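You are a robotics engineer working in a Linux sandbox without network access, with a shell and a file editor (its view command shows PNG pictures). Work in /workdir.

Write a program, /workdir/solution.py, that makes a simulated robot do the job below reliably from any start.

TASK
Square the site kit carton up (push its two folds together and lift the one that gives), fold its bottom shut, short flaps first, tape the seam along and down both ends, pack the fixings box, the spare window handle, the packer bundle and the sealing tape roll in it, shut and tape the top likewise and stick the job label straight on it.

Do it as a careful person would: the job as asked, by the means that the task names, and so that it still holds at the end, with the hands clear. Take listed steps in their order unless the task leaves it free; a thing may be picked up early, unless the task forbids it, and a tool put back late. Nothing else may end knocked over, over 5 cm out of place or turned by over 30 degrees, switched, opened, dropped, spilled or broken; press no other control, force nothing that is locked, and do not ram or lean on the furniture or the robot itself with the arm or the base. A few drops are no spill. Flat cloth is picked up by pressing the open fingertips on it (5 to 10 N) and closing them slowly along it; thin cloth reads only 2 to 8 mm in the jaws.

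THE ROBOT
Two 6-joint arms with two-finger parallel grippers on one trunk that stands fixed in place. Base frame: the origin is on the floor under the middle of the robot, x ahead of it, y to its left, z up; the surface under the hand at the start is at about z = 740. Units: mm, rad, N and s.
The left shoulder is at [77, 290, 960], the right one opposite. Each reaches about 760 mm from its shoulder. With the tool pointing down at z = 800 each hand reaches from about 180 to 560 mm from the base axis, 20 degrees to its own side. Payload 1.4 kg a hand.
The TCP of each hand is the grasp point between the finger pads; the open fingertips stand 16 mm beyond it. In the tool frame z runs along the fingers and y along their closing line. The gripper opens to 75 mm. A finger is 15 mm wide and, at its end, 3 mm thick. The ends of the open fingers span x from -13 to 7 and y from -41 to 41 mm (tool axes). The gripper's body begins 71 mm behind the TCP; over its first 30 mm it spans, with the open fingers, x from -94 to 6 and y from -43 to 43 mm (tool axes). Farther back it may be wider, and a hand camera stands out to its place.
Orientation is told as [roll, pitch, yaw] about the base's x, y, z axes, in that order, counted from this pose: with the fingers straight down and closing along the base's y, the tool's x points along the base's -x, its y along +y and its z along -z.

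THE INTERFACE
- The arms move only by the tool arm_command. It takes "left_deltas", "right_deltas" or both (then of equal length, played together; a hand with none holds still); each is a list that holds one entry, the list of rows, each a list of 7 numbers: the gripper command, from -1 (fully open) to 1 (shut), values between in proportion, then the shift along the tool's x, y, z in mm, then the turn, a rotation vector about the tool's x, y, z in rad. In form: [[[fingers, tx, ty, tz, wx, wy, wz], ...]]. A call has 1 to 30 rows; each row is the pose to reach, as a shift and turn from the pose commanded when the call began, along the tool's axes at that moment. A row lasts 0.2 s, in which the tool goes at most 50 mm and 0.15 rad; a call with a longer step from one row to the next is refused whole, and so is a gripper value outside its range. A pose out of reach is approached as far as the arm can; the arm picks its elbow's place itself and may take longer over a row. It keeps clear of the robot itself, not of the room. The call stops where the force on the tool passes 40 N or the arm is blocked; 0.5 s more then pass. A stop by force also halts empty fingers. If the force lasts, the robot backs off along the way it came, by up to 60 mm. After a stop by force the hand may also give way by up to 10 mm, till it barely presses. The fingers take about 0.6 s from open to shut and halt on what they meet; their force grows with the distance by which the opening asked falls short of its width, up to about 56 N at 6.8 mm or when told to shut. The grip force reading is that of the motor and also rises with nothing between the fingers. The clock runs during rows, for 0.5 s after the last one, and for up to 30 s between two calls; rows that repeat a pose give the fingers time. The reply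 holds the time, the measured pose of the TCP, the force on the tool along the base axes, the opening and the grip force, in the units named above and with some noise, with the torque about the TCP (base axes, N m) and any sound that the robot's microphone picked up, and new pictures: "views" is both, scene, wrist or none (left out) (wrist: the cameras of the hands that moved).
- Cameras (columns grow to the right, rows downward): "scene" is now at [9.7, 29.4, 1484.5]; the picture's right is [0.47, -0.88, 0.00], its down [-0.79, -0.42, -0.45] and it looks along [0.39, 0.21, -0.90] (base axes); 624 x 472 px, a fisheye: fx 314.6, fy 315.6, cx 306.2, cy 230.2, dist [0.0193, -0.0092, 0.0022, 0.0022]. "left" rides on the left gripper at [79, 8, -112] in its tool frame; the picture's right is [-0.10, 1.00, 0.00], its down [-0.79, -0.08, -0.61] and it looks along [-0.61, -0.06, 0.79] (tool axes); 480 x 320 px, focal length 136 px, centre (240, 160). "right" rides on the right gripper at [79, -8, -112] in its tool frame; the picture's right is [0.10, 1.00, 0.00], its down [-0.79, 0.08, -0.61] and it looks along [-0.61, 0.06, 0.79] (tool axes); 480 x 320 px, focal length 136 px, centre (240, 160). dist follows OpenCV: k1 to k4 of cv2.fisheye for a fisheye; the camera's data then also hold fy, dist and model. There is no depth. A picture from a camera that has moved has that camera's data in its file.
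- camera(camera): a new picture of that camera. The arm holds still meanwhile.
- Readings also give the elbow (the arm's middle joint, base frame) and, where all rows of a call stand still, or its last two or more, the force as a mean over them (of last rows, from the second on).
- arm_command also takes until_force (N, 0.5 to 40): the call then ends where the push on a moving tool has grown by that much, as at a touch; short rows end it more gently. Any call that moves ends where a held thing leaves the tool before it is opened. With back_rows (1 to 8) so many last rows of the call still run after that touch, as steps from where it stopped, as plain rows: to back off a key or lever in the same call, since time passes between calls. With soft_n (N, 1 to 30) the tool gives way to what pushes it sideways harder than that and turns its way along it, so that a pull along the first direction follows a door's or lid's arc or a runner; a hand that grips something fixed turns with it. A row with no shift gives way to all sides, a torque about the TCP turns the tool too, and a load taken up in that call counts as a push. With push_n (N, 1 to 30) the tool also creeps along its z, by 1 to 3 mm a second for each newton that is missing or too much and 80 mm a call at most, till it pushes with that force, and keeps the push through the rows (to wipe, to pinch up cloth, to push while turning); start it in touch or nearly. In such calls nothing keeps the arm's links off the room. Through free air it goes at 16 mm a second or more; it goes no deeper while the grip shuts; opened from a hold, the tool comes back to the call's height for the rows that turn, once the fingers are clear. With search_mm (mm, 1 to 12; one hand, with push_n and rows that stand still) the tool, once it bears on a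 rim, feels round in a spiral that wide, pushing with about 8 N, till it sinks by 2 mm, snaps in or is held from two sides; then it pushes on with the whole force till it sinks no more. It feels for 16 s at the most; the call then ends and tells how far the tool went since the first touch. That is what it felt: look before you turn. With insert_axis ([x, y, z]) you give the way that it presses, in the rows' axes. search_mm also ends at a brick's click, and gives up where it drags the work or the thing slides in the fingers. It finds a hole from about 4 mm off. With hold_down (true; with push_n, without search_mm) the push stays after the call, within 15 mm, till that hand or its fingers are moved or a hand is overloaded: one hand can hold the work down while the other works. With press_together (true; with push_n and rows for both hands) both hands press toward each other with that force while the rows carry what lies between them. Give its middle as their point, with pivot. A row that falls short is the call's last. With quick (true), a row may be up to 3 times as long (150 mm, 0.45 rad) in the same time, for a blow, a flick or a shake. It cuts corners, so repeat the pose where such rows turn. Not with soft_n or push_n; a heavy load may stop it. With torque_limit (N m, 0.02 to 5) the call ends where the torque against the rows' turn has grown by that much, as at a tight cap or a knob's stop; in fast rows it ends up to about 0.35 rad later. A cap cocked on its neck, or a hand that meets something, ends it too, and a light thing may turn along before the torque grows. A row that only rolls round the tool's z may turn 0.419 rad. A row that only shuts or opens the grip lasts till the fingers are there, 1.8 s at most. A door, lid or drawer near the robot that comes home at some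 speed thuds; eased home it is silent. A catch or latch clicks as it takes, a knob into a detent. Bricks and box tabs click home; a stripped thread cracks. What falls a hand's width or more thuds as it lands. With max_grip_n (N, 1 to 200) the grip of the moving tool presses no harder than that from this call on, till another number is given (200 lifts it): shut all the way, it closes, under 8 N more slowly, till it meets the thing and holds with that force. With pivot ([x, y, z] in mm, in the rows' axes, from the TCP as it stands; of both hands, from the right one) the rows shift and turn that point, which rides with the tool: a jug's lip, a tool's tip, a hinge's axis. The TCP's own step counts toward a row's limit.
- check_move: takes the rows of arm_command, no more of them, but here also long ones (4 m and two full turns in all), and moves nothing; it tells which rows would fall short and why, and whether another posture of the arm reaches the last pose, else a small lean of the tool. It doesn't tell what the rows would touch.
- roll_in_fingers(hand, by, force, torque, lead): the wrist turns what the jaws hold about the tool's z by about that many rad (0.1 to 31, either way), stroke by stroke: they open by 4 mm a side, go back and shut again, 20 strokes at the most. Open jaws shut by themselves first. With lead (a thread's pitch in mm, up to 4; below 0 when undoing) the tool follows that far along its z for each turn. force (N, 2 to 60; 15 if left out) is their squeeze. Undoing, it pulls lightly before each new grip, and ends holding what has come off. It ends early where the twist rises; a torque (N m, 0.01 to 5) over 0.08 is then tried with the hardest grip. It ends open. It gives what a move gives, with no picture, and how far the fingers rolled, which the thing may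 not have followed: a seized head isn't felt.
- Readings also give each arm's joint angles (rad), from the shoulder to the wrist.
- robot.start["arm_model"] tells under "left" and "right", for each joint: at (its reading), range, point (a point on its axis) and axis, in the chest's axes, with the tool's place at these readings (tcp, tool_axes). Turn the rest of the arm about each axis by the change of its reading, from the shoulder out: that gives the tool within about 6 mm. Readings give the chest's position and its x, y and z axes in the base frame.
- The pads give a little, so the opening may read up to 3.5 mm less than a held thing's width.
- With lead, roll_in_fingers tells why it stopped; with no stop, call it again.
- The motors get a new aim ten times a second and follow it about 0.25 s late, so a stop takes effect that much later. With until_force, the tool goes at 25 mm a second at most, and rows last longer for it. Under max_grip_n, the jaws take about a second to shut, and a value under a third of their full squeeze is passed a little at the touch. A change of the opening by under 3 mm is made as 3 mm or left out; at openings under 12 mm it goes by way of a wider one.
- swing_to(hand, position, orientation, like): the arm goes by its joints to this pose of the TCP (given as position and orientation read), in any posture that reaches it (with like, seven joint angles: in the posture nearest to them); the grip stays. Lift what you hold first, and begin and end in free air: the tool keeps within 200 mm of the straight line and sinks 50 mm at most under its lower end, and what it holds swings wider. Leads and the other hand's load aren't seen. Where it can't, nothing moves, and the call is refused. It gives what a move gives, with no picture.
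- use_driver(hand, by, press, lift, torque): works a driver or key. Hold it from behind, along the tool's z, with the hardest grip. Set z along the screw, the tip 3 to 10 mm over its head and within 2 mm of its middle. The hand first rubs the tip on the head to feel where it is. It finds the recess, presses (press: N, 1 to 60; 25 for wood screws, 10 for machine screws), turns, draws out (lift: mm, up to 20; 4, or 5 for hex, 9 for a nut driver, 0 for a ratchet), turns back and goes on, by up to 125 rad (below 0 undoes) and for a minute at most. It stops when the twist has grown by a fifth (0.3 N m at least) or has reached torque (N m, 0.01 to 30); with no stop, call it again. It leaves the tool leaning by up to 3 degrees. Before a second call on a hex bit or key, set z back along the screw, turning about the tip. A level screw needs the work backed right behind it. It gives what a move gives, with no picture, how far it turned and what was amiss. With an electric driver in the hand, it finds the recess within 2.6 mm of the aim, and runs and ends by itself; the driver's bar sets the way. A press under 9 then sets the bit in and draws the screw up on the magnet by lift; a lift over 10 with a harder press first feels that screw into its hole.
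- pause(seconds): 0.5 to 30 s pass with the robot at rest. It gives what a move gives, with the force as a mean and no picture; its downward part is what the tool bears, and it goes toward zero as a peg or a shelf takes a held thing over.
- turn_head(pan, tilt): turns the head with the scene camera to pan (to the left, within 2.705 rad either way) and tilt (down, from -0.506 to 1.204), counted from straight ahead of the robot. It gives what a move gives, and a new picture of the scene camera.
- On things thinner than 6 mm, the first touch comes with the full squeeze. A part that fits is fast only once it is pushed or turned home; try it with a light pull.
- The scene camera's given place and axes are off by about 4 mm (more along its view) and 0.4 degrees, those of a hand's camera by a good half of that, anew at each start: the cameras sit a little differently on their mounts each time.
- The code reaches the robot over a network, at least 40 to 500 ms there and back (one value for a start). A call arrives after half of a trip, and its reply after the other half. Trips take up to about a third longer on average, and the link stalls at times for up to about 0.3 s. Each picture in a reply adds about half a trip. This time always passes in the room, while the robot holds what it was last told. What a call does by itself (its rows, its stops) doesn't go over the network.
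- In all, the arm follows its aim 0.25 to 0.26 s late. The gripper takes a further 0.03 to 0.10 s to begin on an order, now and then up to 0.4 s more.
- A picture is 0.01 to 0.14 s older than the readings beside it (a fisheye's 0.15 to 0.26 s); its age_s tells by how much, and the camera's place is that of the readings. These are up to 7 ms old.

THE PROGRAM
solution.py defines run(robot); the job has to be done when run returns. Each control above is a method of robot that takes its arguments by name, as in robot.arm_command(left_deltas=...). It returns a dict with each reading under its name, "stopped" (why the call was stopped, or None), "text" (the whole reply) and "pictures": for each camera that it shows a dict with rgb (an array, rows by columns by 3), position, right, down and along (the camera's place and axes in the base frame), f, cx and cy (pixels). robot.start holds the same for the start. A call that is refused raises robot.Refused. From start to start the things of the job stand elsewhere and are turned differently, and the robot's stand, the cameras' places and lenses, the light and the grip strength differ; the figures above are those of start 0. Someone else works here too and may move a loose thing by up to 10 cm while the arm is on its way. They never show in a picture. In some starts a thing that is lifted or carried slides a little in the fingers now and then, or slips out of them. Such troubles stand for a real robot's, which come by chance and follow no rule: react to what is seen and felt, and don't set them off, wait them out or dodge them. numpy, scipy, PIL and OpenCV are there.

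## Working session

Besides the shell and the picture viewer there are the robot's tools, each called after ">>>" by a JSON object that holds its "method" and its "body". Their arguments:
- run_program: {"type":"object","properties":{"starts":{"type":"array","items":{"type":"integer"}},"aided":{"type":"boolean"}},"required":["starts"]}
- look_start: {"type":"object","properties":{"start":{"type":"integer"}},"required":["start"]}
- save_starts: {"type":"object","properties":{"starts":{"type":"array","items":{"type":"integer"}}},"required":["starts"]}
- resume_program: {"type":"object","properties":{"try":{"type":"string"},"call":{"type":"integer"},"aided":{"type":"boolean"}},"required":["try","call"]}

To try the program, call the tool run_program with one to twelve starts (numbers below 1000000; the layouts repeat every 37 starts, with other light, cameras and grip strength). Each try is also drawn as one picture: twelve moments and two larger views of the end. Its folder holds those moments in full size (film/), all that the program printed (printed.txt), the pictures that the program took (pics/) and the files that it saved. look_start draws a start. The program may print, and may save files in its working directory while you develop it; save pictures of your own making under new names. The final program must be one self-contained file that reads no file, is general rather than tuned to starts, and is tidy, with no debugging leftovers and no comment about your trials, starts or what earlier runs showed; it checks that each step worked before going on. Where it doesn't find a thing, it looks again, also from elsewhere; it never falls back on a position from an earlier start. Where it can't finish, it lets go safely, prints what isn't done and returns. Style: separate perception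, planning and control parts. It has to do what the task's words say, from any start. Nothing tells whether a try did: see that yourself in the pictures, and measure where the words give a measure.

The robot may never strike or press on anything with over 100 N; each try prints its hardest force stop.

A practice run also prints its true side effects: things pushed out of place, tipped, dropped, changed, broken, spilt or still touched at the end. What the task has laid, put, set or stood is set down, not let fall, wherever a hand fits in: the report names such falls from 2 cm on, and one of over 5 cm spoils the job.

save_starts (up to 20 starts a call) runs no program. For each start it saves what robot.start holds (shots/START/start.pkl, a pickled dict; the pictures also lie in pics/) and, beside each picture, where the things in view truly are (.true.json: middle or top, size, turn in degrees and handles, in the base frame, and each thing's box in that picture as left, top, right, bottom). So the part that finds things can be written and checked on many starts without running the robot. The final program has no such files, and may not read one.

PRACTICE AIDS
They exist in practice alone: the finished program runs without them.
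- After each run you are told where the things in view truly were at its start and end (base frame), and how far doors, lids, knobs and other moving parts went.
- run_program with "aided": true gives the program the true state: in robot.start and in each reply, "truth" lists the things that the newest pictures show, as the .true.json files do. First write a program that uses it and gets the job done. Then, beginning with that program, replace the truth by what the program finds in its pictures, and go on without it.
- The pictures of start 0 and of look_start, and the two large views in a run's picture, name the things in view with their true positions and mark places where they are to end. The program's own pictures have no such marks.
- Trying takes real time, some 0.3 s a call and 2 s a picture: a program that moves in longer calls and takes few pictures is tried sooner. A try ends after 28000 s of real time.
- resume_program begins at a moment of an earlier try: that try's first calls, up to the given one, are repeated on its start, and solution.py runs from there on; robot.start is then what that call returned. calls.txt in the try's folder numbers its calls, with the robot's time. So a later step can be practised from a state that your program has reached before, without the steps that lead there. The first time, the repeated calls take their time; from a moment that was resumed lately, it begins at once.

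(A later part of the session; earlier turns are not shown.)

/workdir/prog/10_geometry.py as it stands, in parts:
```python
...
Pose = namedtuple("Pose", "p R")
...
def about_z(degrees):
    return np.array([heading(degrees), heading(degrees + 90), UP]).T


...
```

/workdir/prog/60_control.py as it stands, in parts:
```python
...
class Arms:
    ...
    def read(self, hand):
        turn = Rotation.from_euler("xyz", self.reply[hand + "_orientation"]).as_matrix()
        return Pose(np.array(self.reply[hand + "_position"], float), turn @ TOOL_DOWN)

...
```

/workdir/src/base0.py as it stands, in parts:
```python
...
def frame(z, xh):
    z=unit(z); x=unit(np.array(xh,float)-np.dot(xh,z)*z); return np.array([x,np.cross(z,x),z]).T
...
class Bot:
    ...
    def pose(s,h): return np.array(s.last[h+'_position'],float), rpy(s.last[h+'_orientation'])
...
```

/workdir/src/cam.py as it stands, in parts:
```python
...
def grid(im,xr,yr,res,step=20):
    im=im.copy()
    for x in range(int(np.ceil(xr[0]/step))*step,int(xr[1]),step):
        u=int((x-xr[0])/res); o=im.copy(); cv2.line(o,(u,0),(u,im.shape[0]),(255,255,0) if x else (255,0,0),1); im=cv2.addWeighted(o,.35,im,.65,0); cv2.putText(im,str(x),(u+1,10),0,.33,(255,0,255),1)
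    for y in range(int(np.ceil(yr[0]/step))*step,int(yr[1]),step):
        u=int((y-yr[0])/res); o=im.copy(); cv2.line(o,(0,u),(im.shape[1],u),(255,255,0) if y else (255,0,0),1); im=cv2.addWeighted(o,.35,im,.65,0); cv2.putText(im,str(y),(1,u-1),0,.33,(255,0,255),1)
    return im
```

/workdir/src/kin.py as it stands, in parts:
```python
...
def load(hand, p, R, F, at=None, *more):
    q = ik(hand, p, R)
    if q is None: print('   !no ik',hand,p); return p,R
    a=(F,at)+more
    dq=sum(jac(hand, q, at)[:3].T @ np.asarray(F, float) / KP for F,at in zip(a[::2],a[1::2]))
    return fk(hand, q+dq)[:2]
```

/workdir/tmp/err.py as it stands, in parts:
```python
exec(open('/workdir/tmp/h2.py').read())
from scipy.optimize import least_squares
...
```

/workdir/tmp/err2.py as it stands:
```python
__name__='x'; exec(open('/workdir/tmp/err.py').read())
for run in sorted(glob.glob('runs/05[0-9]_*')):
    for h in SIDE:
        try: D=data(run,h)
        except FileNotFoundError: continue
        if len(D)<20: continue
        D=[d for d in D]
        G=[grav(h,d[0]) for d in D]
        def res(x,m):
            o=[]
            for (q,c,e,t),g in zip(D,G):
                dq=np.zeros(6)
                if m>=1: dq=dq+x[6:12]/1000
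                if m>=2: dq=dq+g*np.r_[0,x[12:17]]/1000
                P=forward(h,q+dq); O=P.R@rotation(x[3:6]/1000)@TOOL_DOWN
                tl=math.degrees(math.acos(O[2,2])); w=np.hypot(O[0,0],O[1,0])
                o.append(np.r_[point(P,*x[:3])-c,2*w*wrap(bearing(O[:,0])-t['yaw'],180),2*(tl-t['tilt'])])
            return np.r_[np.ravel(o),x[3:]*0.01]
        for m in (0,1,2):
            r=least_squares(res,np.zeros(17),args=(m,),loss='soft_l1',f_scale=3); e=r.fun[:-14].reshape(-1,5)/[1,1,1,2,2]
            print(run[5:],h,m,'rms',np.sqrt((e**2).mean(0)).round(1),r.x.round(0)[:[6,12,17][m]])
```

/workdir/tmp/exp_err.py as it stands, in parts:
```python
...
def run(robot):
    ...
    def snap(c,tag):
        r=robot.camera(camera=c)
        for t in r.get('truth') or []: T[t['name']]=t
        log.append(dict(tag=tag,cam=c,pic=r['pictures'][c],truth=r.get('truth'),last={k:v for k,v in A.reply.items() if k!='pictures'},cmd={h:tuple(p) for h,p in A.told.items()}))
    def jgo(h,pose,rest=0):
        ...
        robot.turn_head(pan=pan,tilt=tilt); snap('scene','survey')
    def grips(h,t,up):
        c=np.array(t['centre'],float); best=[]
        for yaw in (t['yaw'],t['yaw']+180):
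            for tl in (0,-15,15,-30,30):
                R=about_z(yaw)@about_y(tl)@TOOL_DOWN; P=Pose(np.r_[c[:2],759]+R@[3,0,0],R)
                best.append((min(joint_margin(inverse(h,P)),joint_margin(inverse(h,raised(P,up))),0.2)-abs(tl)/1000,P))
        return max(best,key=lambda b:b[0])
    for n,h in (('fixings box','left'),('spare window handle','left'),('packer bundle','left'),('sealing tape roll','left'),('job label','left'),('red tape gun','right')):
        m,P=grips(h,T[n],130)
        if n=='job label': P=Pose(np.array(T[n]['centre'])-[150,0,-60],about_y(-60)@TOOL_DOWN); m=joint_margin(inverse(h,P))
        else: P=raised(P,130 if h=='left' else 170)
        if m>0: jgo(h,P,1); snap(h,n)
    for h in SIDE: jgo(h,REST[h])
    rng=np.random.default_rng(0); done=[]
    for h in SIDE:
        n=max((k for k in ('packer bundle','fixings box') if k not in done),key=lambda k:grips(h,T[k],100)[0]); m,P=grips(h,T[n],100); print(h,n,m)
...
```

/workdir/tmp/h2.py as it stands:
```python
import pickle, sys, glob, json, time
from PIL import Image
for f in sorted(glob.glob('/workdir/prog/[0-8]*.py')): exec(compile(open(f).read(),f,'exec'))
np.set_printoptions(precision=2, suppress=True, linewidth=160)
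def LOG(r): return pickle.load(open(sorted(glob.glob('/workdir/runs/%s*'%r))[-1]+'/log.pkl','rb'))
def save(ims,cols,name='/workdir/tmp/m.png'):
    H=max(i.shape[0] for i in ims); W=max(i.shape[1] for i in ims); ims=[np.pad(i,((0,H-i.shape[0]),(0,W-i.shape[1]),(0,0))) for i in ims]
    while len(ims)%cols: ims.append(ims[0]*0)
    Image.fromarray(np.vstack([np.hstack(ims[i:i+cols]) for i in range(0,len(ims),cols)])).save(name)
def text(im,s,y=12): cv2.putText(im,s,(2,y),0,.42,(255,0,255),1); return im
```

```bash
cd /workdir
cat > prog/40_camera.py <<'E'
class Camera:
    """A pinhole or fisheye camera at a place in the base frame."""

    def __init__(self, pose, focal, centre, distortion=None):
        self.pose, self.focal, self.centre = pose, np.array(focal, float), np.array(centre, float)
        self.distortion = distortion

    @classmethod
    def of(cls, picture):
        axes = np.array([picture["right"], picture["down"], picture["along"]], float).T
        u, _, v = np.linalg.svd(axes)
        return cls(Pose(np.array(picture["position"], float), u @ v),
                   (picture["f"], picture.get("fy", picture["f"])), (picture["cx"], picture["cy"]),
                   picture["dist"] if picture.get("model") == "fisheye" else None)

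    def project(self, points):
        local = (points - self.pose.p) @ self.pose.R
        if self.distortion is None:
            return local[..., :2] / np.maximum(local[..., 2:], 5.0) * self.focal + self.centre
        r = np.maximum(np.linalg.norm(local[..., :2], axis=-1, keepdims=True), 1e-9)
        angle = np.arctan2(r, local[..., 2:])
        bent = angle * np.polyval([*self.distortion[::-1], 1.0], angle ** 2)
        return local[..., :2] * bent / r * self.focal + self.centre
E
cat > tmp/col.py <<'E'
exec(open('/workdir/tmp/h2.py').read())
import matplotlib; matplotlib.use('Agg'); import matplotlib.pyplot as plt
def truth(n,c='scene'):
    T=json.load(open(glob.glob('/workdir/shots/%d/pics/*%s.true.json'%(n,c))[0])); return {t['name']:t for t in T['things']}
fig,ax=plt.subplots(1,2,figsize=(14,7)); tb=[]
for n in list(range(37))+list(range(74,94)):
    s=pickle.load(open('shots/%d/start.pkl'%n,'rb')); T=truth(n); pic=s['pictures']['scene']; cam=Camera.of(pic); im=pic['rgb'].astype(float)
    def at(P):
        uv=cam.project(np.array(P,float).reshape(-1,3)).round().astype(int); ok=(uv[:,0]>=0)&(uv[:,0]<624)&(uv[:,1]>=0)&(uv[:,1]<472); uv=uv[ok]; return np.log(im[uv[:,1],uv[:,0]]+8)
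    g=at([(x,y,740) for x in range(360,640,10) for y in range(-300,300,10)]); k=(g[:,1]-g[:,0]>0.03)&(g[:,1]>4.4); ref=np.median(g[k],0); tb.append(np.exp(ref)-8)
    def plot(L,c):
        if not len(L): return
        d=L-ref; ax[0].plot(d[:,0]-d[:,1],d[:,2]-d[:,1],'.',c=c,ms=2); ax[1].plot(d[:,0]-d[:,1],d.mean(1),'.',c=c,ms=2)
    plot(g[::25],'0.6')
    for name,c,pts in (('fixings box','orange',[(x,y,16) for x in(-45,0,45) for y in(-20,20)]),('packer bundle','g',[(x,0,12) for x in(-45,-10,0,10,45)]),('sealing tape roll','k',[(20,0,10),(-20,0,10),(0,20,10),(0,-20,10)]),('red tape gun','r',[(-90,-16,12),(-120,-16,12),(31,20,26)]),('red tape gun','y',[(31,-40,26),(31,53,26),(76,7,26)]),('job label','b',[(0,0,0),(25,0,0),(-25,0,0)]),('spare window handle','m',[(x,y,5) for x in(-50,50) for y in (-10,10)])):
        if name in T: t=T[name]; plot(at([np.array(t['centre'])+about_z(t['yaw'])@p for p in pts]),c)
    for k,t in T.items():
        if 'flap' in k: plot(at(t['centre']),'c')
ax[0].set_xlabel('R-G');ax[0].set_ylabel('B-G');ax[1].set_ylabel('L');[a.grid() for a in ax]; plt.tight_layout(); plt.savefig('tmp/m.png',dpi=80)
tb=np.array(tb); print(tb.min(0),tb.max(0)); L=np.log(tb+8); print(np.percentile(L[:,0]-L[:,1],[0,50,100]),np.percentile(L[:,2]-L[:,1],[0,50,100]))
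E
python3 tmp/col.py
```

```text
Traceback (most recent call last):
  File "/workdir/tmp/col.py", line 2, in <module>
    import matplotlib; matplotlib.use('Agg'); import matplotlib.pyplot as plt
    ^^^^^^^^^^^^^^^^^
ModuleNotFoundError: No module named 'matplotlib'
```

View /workdir/tmp/m.png

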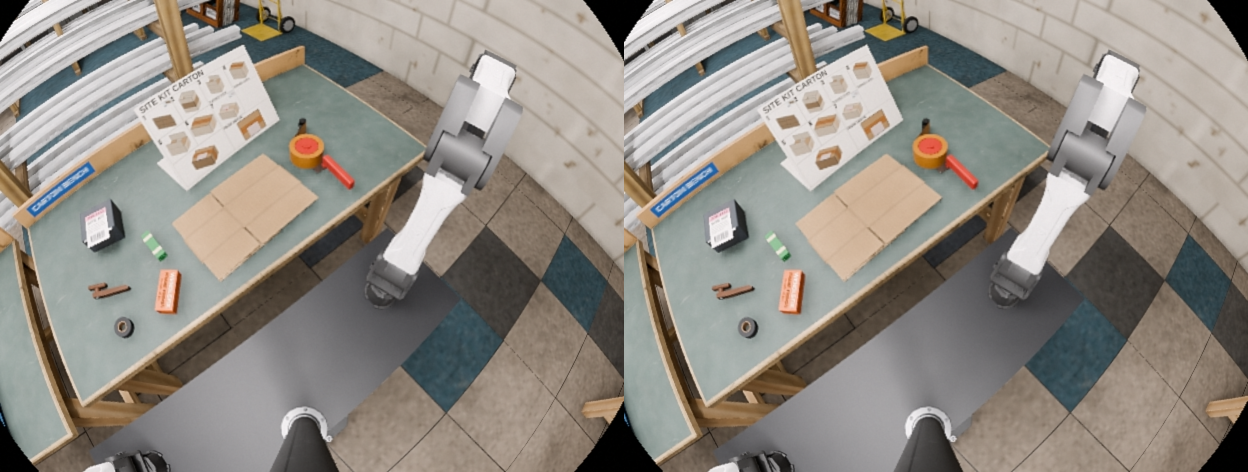

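```bash
cd /workdir; ls; ls prog tmp src | head -100
```

```text
dry.py
exp.py
exp_gunpick.py
exp_sq.py
exp_tape1.py
exp_tape2.py
exp_tape3.py
exp_turn.py
mk.sh
mont.py
pics
prog
runs
sheet.py
shots
solution.py
src
start0
tmp
tools_mont.py
tools_tab.py
prog:
00_head.py
10_geometry.py
20_arm.py
40_camera.py
60_control.py

src:
base0.py
body.py
cam.py
gun0.py
kin.py

tmp:
a.py
calib.pkl
calib.py
col.py
dry
e.py
err.py
err2.py
exp_err.py
h2.py
hd.py
m.png
q.py
res.py
s1.py
s2.py
s3.py
v.py
```

```bash
cd /workdir; cat prog/00_head.py prog/10_geometry.py prog/20_arm.py prog/40_camera.py prog/60_control.py
```

```text
"""Erects, packs, tapes and labels the site kit carton.

The file has these parts: geometry; models of the robot and of the things; perception;
planning; control; and the job, which ties them together. Lengths are in mm, forces in N,
joint angles in rad and all other angles in degrees.
"""

import itertools
import math
from collections import namedtuple

import cv2
import numpy as np
from scipy.optimize import minimize
from scipy.spatial.distance import cdist
from scipy.spatial.transform import Rotation

TABLE = 740.0


# --------------------------------------------------------------------------------------
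# Geometry
# --------------------------------------------------------------------------------------

UP = np.array([0.0, 0.0, 1.0])
TOOL_DOWN = np.diag([-1.0, 1.0, -1.0])
CORNERS = np.array(list(itertools.product((-1.0, 1.0), repeat=3)))

Pose = namedtuple("Pose", "p R")
Box = namedtuple("Box", "centre axes half")
Spot = namedtuple("Spot", "x y yaw")  # a place on the bench, yaw in degrees


def sin(degrees):
    return math.sin(math.radians(degrees))


def cos(degrees):
    return math.cos(math.radians(degrees))


def wrap(degrees, period=360.0):
    return (degrees + period / 2) % period - period / 2


def cross(a, b):
    return np.array([a[1] * b[2] - a[2] * b[1], a[2] * b[0] - a[0] * b[2],
                     a[0] * b[1] - a[1] * b[0]])


def unit(v):
    return np.asarray(v, float) / np.linalg.norm(v)


def heading(degrees):
    return np.array([cos(degrees), sin(degrees), 0.0])


def bearing(v):
    return math.degrees(math.atan2(v[1], v[0]))


def about_z(degrees):
    return np.array([heading(degrees), heading(degrees + 90), UP]).T


def about_y(degrees):
    c, s = cos(degrees), sin(degrees)
    return np.array([[c, 0, s], [0, 1, 0], [-s, 0, c]])


def rotation(vector):
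    return cv2.Rodrigues(np.asarray(vector, float))[0]


def turn_between(a, b):
    """The rotation vector, in the axes a, that leads to the axes b."""
    return Rotation.from_matrix(a.T @ b).as_rotvec()


def tool_axes(along, closing):
    """Tool axes with the fingers along one vector, closing as near as can be along another."""
    z = unit(along)
    y = unit(closing - np.dot(closing, z) * z)
    return np.array([cross(y, z), y, z]).T


def pose_of(spot, z=TABLE):
    return Pose(np.array([spot.x, spot.y, z]), about_z(spot.yaw))


def point(frame, *local):
    return frame.p + frame.R @ np.array(local, float)


def compose(frame, local):
    return Pose(point(frame, *local.p), frame.R @ local.R)


def raised(pose, height):
    return Pose(pose.p + height * UP, pose.R)


def blend(a, b, t):
    return Pose(a.p + (b.p - a.p) * t, a.R @ rotation(turn_between(a.R, b.R) * t))


def between(a, b, t):
    return Spot(*(np.array(a) + (np.array(b) - np.array(a)) * t))


def apart(a, b):
    return math.hypot(a[0] - b[0], a[1] - b[1])


def block(frame, low, high):
    """The box between two corners that are given in a frame."""
    low, high = np.array(low, float), np.array(high, float)
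    return Box(point(frame, *(low + high) / 2), frame.R, np.abs(high - low) / 2)


def corners(box):
    return box.centre + (CORNERS * box.half) @ box.axes.T


def gap_to_boxes(balls, boxes):
    """The least distance of balls (rows of x, y, z, radius) from boxes; below 0 if they overlap."""
    if not len(boxes) or not len(balls):
        return math.inf
    centres, axes, halves = (np.array(part) for part in zip(*boxes))
    out = np.abs((balls[None, :, :3] - centres[:, None]) @ axes) - halves[:, None]
    distance = np.linalg.norm(np.maximum(out, 0), axis=2) + np.minimum(out.max(axis=2), 0)
    return float((distance - balls[:, 3]).min())


def gap_between_balls(a, b):
    return float((cdist(a[:, :3], b[:, :3]) - a[:, 3:] - b[:, 3]).min())


def gap_on_bench(a, b):
    """How far two boxes are apart seen from above, along the edge that parts them best."""
    ways = np.hstack([a.axes, b.axes])[:2].T
    ways = np.array([unit(way) for way in ways if np.linalg.norm(way) > 0.5])
    sa, sb = corners(a)[:, :2] @ ways.T, corners(b)[:, :2] @ ways.T
    return float(np.maximum(sa.min(0) - sb.max(0), sb.min(0) - sa.max(0)).max())


# --------------------------------------------------------------------------------------
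# Model of the robot
# --------------------------------------------------------------------------------------

SIDE = {"left": 1.0, "right": -1.0}
OTHER = {"left": "right", "right": "left"}
LIMITS = np.array([[-2.583, 3.019], [-1.536, 2.059], [0.45, 3.054],
                   [-1.536, 1.536], [0.035, 3.107], [-2.059, 2.059]])
STIFFNESS = np.array([80.0, 80.0, 80.0, 10.0, 10.0, 10.0])  # N m per rad
UPPER_ARM, FOREARM, ELBOW_OFFSET, WRIST_LINK = 264.0, 245.0, 60.0, 74.0
WRIST_TO_TCP = np.array([44.0, 0.0, 166.3])
FINGERTIP = np.array([-3.0, 0.0, 16.0])
WIDE_OPEN = 75.0


def shoulder(hand):
    return np.array([60.0, 300.0 * SIDE[hand], 960.0])


def inverse(hand, pose):
    """Joint angles for a pose; the elbow's angle passes its limit if the pose is too far off."""
    x, z = pose.R[:, 0], pose.R[:, 2]
    wrist = pose.p - pose.R @ WRIST_TO_TCP - shoulder(hand)
    swing = math.atan2(wrist[1], wrist[0])
    out = np.array([math.cos(swing), math.sin(swing), 0.0])
    aside = math.asin(max(-1.0, min(1.0, z[1] * out[0] - z[0] * out[1])))
    pitch = math.atan2(-z[2], z @ out)
    if pitch < -2:
        pitch += 2 * math.pi
    r = math.hypot(wrist[0], wrist[1]) - 20.0 - WRIST_LINK * math.cos(pitch)
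    h = wrist[2] + WRIST_LINK * math.sin(pitch)
    a, b = UPPER_ARM, math.hypot(FOREARM, ELBOW_OFFSET)
    d = min(max(math.hypot(r, h), 20.0), a + b - 0.01)
    lift = math.atan2(r, h) - math.acos((a * a + d * d - b * b) / (2 * a * d))
    elbow = (math.pi - math.acos((a * a + b * b - d * d) / (2 * a * b))
             + math.atan2(ELBOW_OFFSET, FOREARM))
    flex = pitch - (lift + elbow - math.pi / 2)
    elbow -= max(0.0, math.hypot(r, h) - d) / 200
    unrolled = -math.sin(pitch) * out - math.cos(pitch) * UP
    roll = math.atan2(cross(unrolled, x) @ z, unrolled @ x)
    s = SIDE[hand]
    return np.array([-s * swing, lift, elbow, flex, math.pi / 2 + s * aside, -s * roll])


def chain(hand, q):
    """The tool's pose, and a point on and the direction of each joint's axis."""
    s = SIDE[hand]
    out = np.array([math.cos(q[0]), -s * math.sin(q[0]), 0.0])
    across = np.array([-out[1], out[0], 0.0])

    def way(pitch):
        return math.cos(pitch) * out - math.sin(pitch) * UP

    fore = q[1] + q[2] - math.pi / 2
    pitch, aside, roll = fore + q[3], s * (q[4] - math.pi / 2), -s * q[5]
    root = shoulder(hand) + 20.0 * out
    elbow = root + UPPER_ARM * way(q[1] - math.pi / 2)
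    flexor = elbow + FOREARM * way(fore) + ELBOW_OFFSET * way(fore - math.pi / 2)
    wrist = flexor + WRIST_LINK * way(pitch)
    z = math.cos(aside) * way(pitch) + math.sin(aside) * across
    unrolled = way(pitch + math.pi / 2)
    x = math.cos(roll) * unrolled + math.sin(roll) * cross(z, unrolled)
    R = np.array([x, cross(z, x), z]).T
    points = np.array([shoulder(hand), root, elbow, flexor, wrist, wrist])
    axes = np.array([-s * UP, across, across, across, -s * unrolled, -s * z])
    return Pose(wrist + R @ WRIST_TO_TCP, R), points, axes


def forward(hand, q):
    return chain(hand, q)[0]


def joint_margin(q):
    return float(np.minimum(q - LIMITS[:, 0], LIMITS[:, 1] - q).min())


def loaded(hand, pose, *loads):
    """The pose to command so that the soft arm stands at a pose while it exerts (force, point)s."""
    if not any(np.any(force) for force, _ in loads):
        return pose
    q = inverse(hand, pose)
    _, points, axes = chain(hand, q)
    torque = sum(np.cross(axes, at - points) @ force for force, at in loads) / 1000
    return forward(hand, q + torque / STIFFNESS)


def reachable(hand, pose):
    """The pose itself, or a near one that keeps inside the joints' limits."""
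    q = inverse(hand, pose)
    if joint_margin(q) > 0.015:
        return pose
    return forward(hand, np.clip(q, LIMITS[:, 0] + 0.015, LIMITS[:, 1] - 0.015))


FINGER_BALLS = np.array([(-3, 1, 11, 5), (-8, 2, 4, 6), (1, 2, 2, 5), (-13, 3, -8, 9), (-2, 3, -9, 8),
                         (-22, 5, -22, 12), (-6, 5, -23, 11), (-42, 8, -38, 15), (-10, 8, -42, 15),
                         (-70, 8, -56, 14)], float)
PALM_BALLS = np.array([(x, y, -80, 22) for x in (-16, -44, -72) for y in (-21, 21)]
                      + [(-44, 0, z, 31) for z in (-115, -140, -165)]
                      + [(90, 0, -120, 16), (62, 0, -118, 7), (38, 0, -116, 7), (14, 0, -114, 9)],
                      float)


def hand_balls(opening):
    finger = FINGER_BALLS + [0, opening / 2, 0, 0]
    return np.vstack([finger, finger * [1, -1, 1, 1], PALM_BALLS])


def carried_by(pose, balls):
    return np.hstack([pose.p + balls[:, :3] @ pose.R.T, balls[:, 3:]])


def arm_balls(hand, q, on_tool):
    """Balls that fill the arm, after those that ride on its tool."""
    pose, (_, root, elbow, flexor, wrist, _), axes = chain(hand, q)
    back, link = SIDE[hand] * axes[4], unit(wrist - flexor)
    offset = cross(unit(flexor - elbow), axes[1])
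    balls = [(*wrist + back * d - link * e, r)
             for d, e, r in ((35, 0, 32), (60, 0, 31), (60, 35, 28), (35, 60, 30), (0, 74, 40))]
    balls += [(*elbow + (flexor - elbow) * t + offset * 30 * (1 - t), r)
              for t, r in zip(np.linspace(0, 0.85, 7), (58, 52, 42, 36, 34, 34, 34))]
    balls += [(*root + (elbow - root) * t, r)
              for t, r in zip(np.linspace(0.2, 0.85, 5), (45, 42, 42, 45, 52))]
    return np.vstack([carried_by(pose, on_tool), balls])


class Camera:
    """A pinhole or fisheye camera at a place in the base frame."""

    def __init__(self, pose, focal, centre, distortion=None):
        self.pose, self.focal, self.centre = pose, np.array(focal, float), np.array(centre, float)
        self.distortion = distortion

    @classmethod
    def of(cls, picture):
        axes = np.array([picture["right"], picture["down"], picture["along"]], float).T
        u, _, v = np.linalg.svd(axes)
        return cls(Pose(np.array(picture["position"], float), u @ v),
                   (picture["f"], picture.get("fy", picture["f"])), (picture["cx"], picture["cy"]),
                   picture["dist"] if picture.get("model") == "fisheye" else None)

    def project(self, points):
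        local = (points - self.pose.p) @ self.pose.R
        if self.distortion is None:
            return local[..., :2] / np.maximum(local[..., 2:], 5.0) * self.focal + self.centre
        r = np.maximum(np.linalg.norm(local[..., :2], axis=-1, keepdims=True), 1e-9)
        angle = np.arctan2(r, local[..., 2:])
        bent = angle * np.polyval([*self.distortion[::-1], 1.0], angle ** 2)
        return local[..., :2] * bent / r * self.focal + self.centre
# --------------------------------------------------------------------------------------
# Control
# --------------------------------------------------------------------------------------

class Trouble(Exception):
    """A step did not go as it should."""


class Arms:
    """Moves the hands along paths and keeps track of what they have been told."""

    def __init__(self, robot):
        self.robot = robot
        self.reply = robot.start
        self.told = {hand: self.read(hand) for hand in SIDE}
        self.asked = {hand: self.opening(hand) for hand in SIDE}
        self.heard = ""

    def read(self, hand):
        turn = Rotation.from_euler("xyz", self.reply[hand + "_orientation"]).as_matrix()
        return Pose(np.array(self.reply[hand + "_position"], float), turn @ TOOL_DOWN)

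    def opening(self, hand):
        return float(self.reply[hand + "_opening"])

    def swing(self, hand, pose):
        angles = Rotation.from_matrix(pose.R @ TOOL_DOWN).as_euler("xyz")
        self.reply = self.robot.swing_to(hand=hand, position=pose.p.tolist(), orientation=angles.tolist(),
                                         like=np.insert(inverse(hand, pose), 2, 0.0).tolist())
        self.told[hand] = pose

    def play(self, rows, **options):
        for first in range(0, len(rows), 30):
            part = rows[first:first + 30]
            deltas = {}
            for hand in part[0]:
                p, R = self.told[hand]
                fingers = 1 - 2 * self.asked[hand] / WIDE_OPEN
                deltas[hand + "_deltas"] = [[[fingers, *(R.T @ (row[hand].p - p)).tolist(),
                                              *turn_between(R, row[hand].R).tolist()] for row in part]]
            self.reply = self.robot.arm_command(**deltas, **options)
            self.told.update(part[-1])
            for k in self.reply:
                if "out of reach" in k: print("  OOR", k, self.reply[k])
            if self.reply["stopped"]:
                self.told = {hand: self.read(hand) for hand in SIDE}
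                raise Trouble(self.reply["stopped"])

    def move(self, paths, step=25.0, turn=0.1, rest=0):
        last, rows = dict(self.told), []
        for k in range(max(len(path) for path in paths.values())):
            goal = {hand: reachable(hand, path[min(k, len(path) - 1)]) for hand, path in paths.items()}
            count = math.ceil(max(max(np.linalg.norm(goal[h].p - last[h].p) / step,
                                      np.linalg.norm(turn_between(last[h].R, goal[h].R)) / turn, 1) for h in goal))
            rows += [{h: reachable(h, blend(last[h], goal[h], i / count)) for h in goal} for i in range(1, count + 1)]
            last.update(goal)
        self.play(rows + rows[-1:] * rest)

    def fingers(self, force=None, **openings):
        self.asked.update(openings)
        self.play([{hand: self.told[hand] for hand in openings}] * 5, **({"max_grip_n": force} if force else {}))
```

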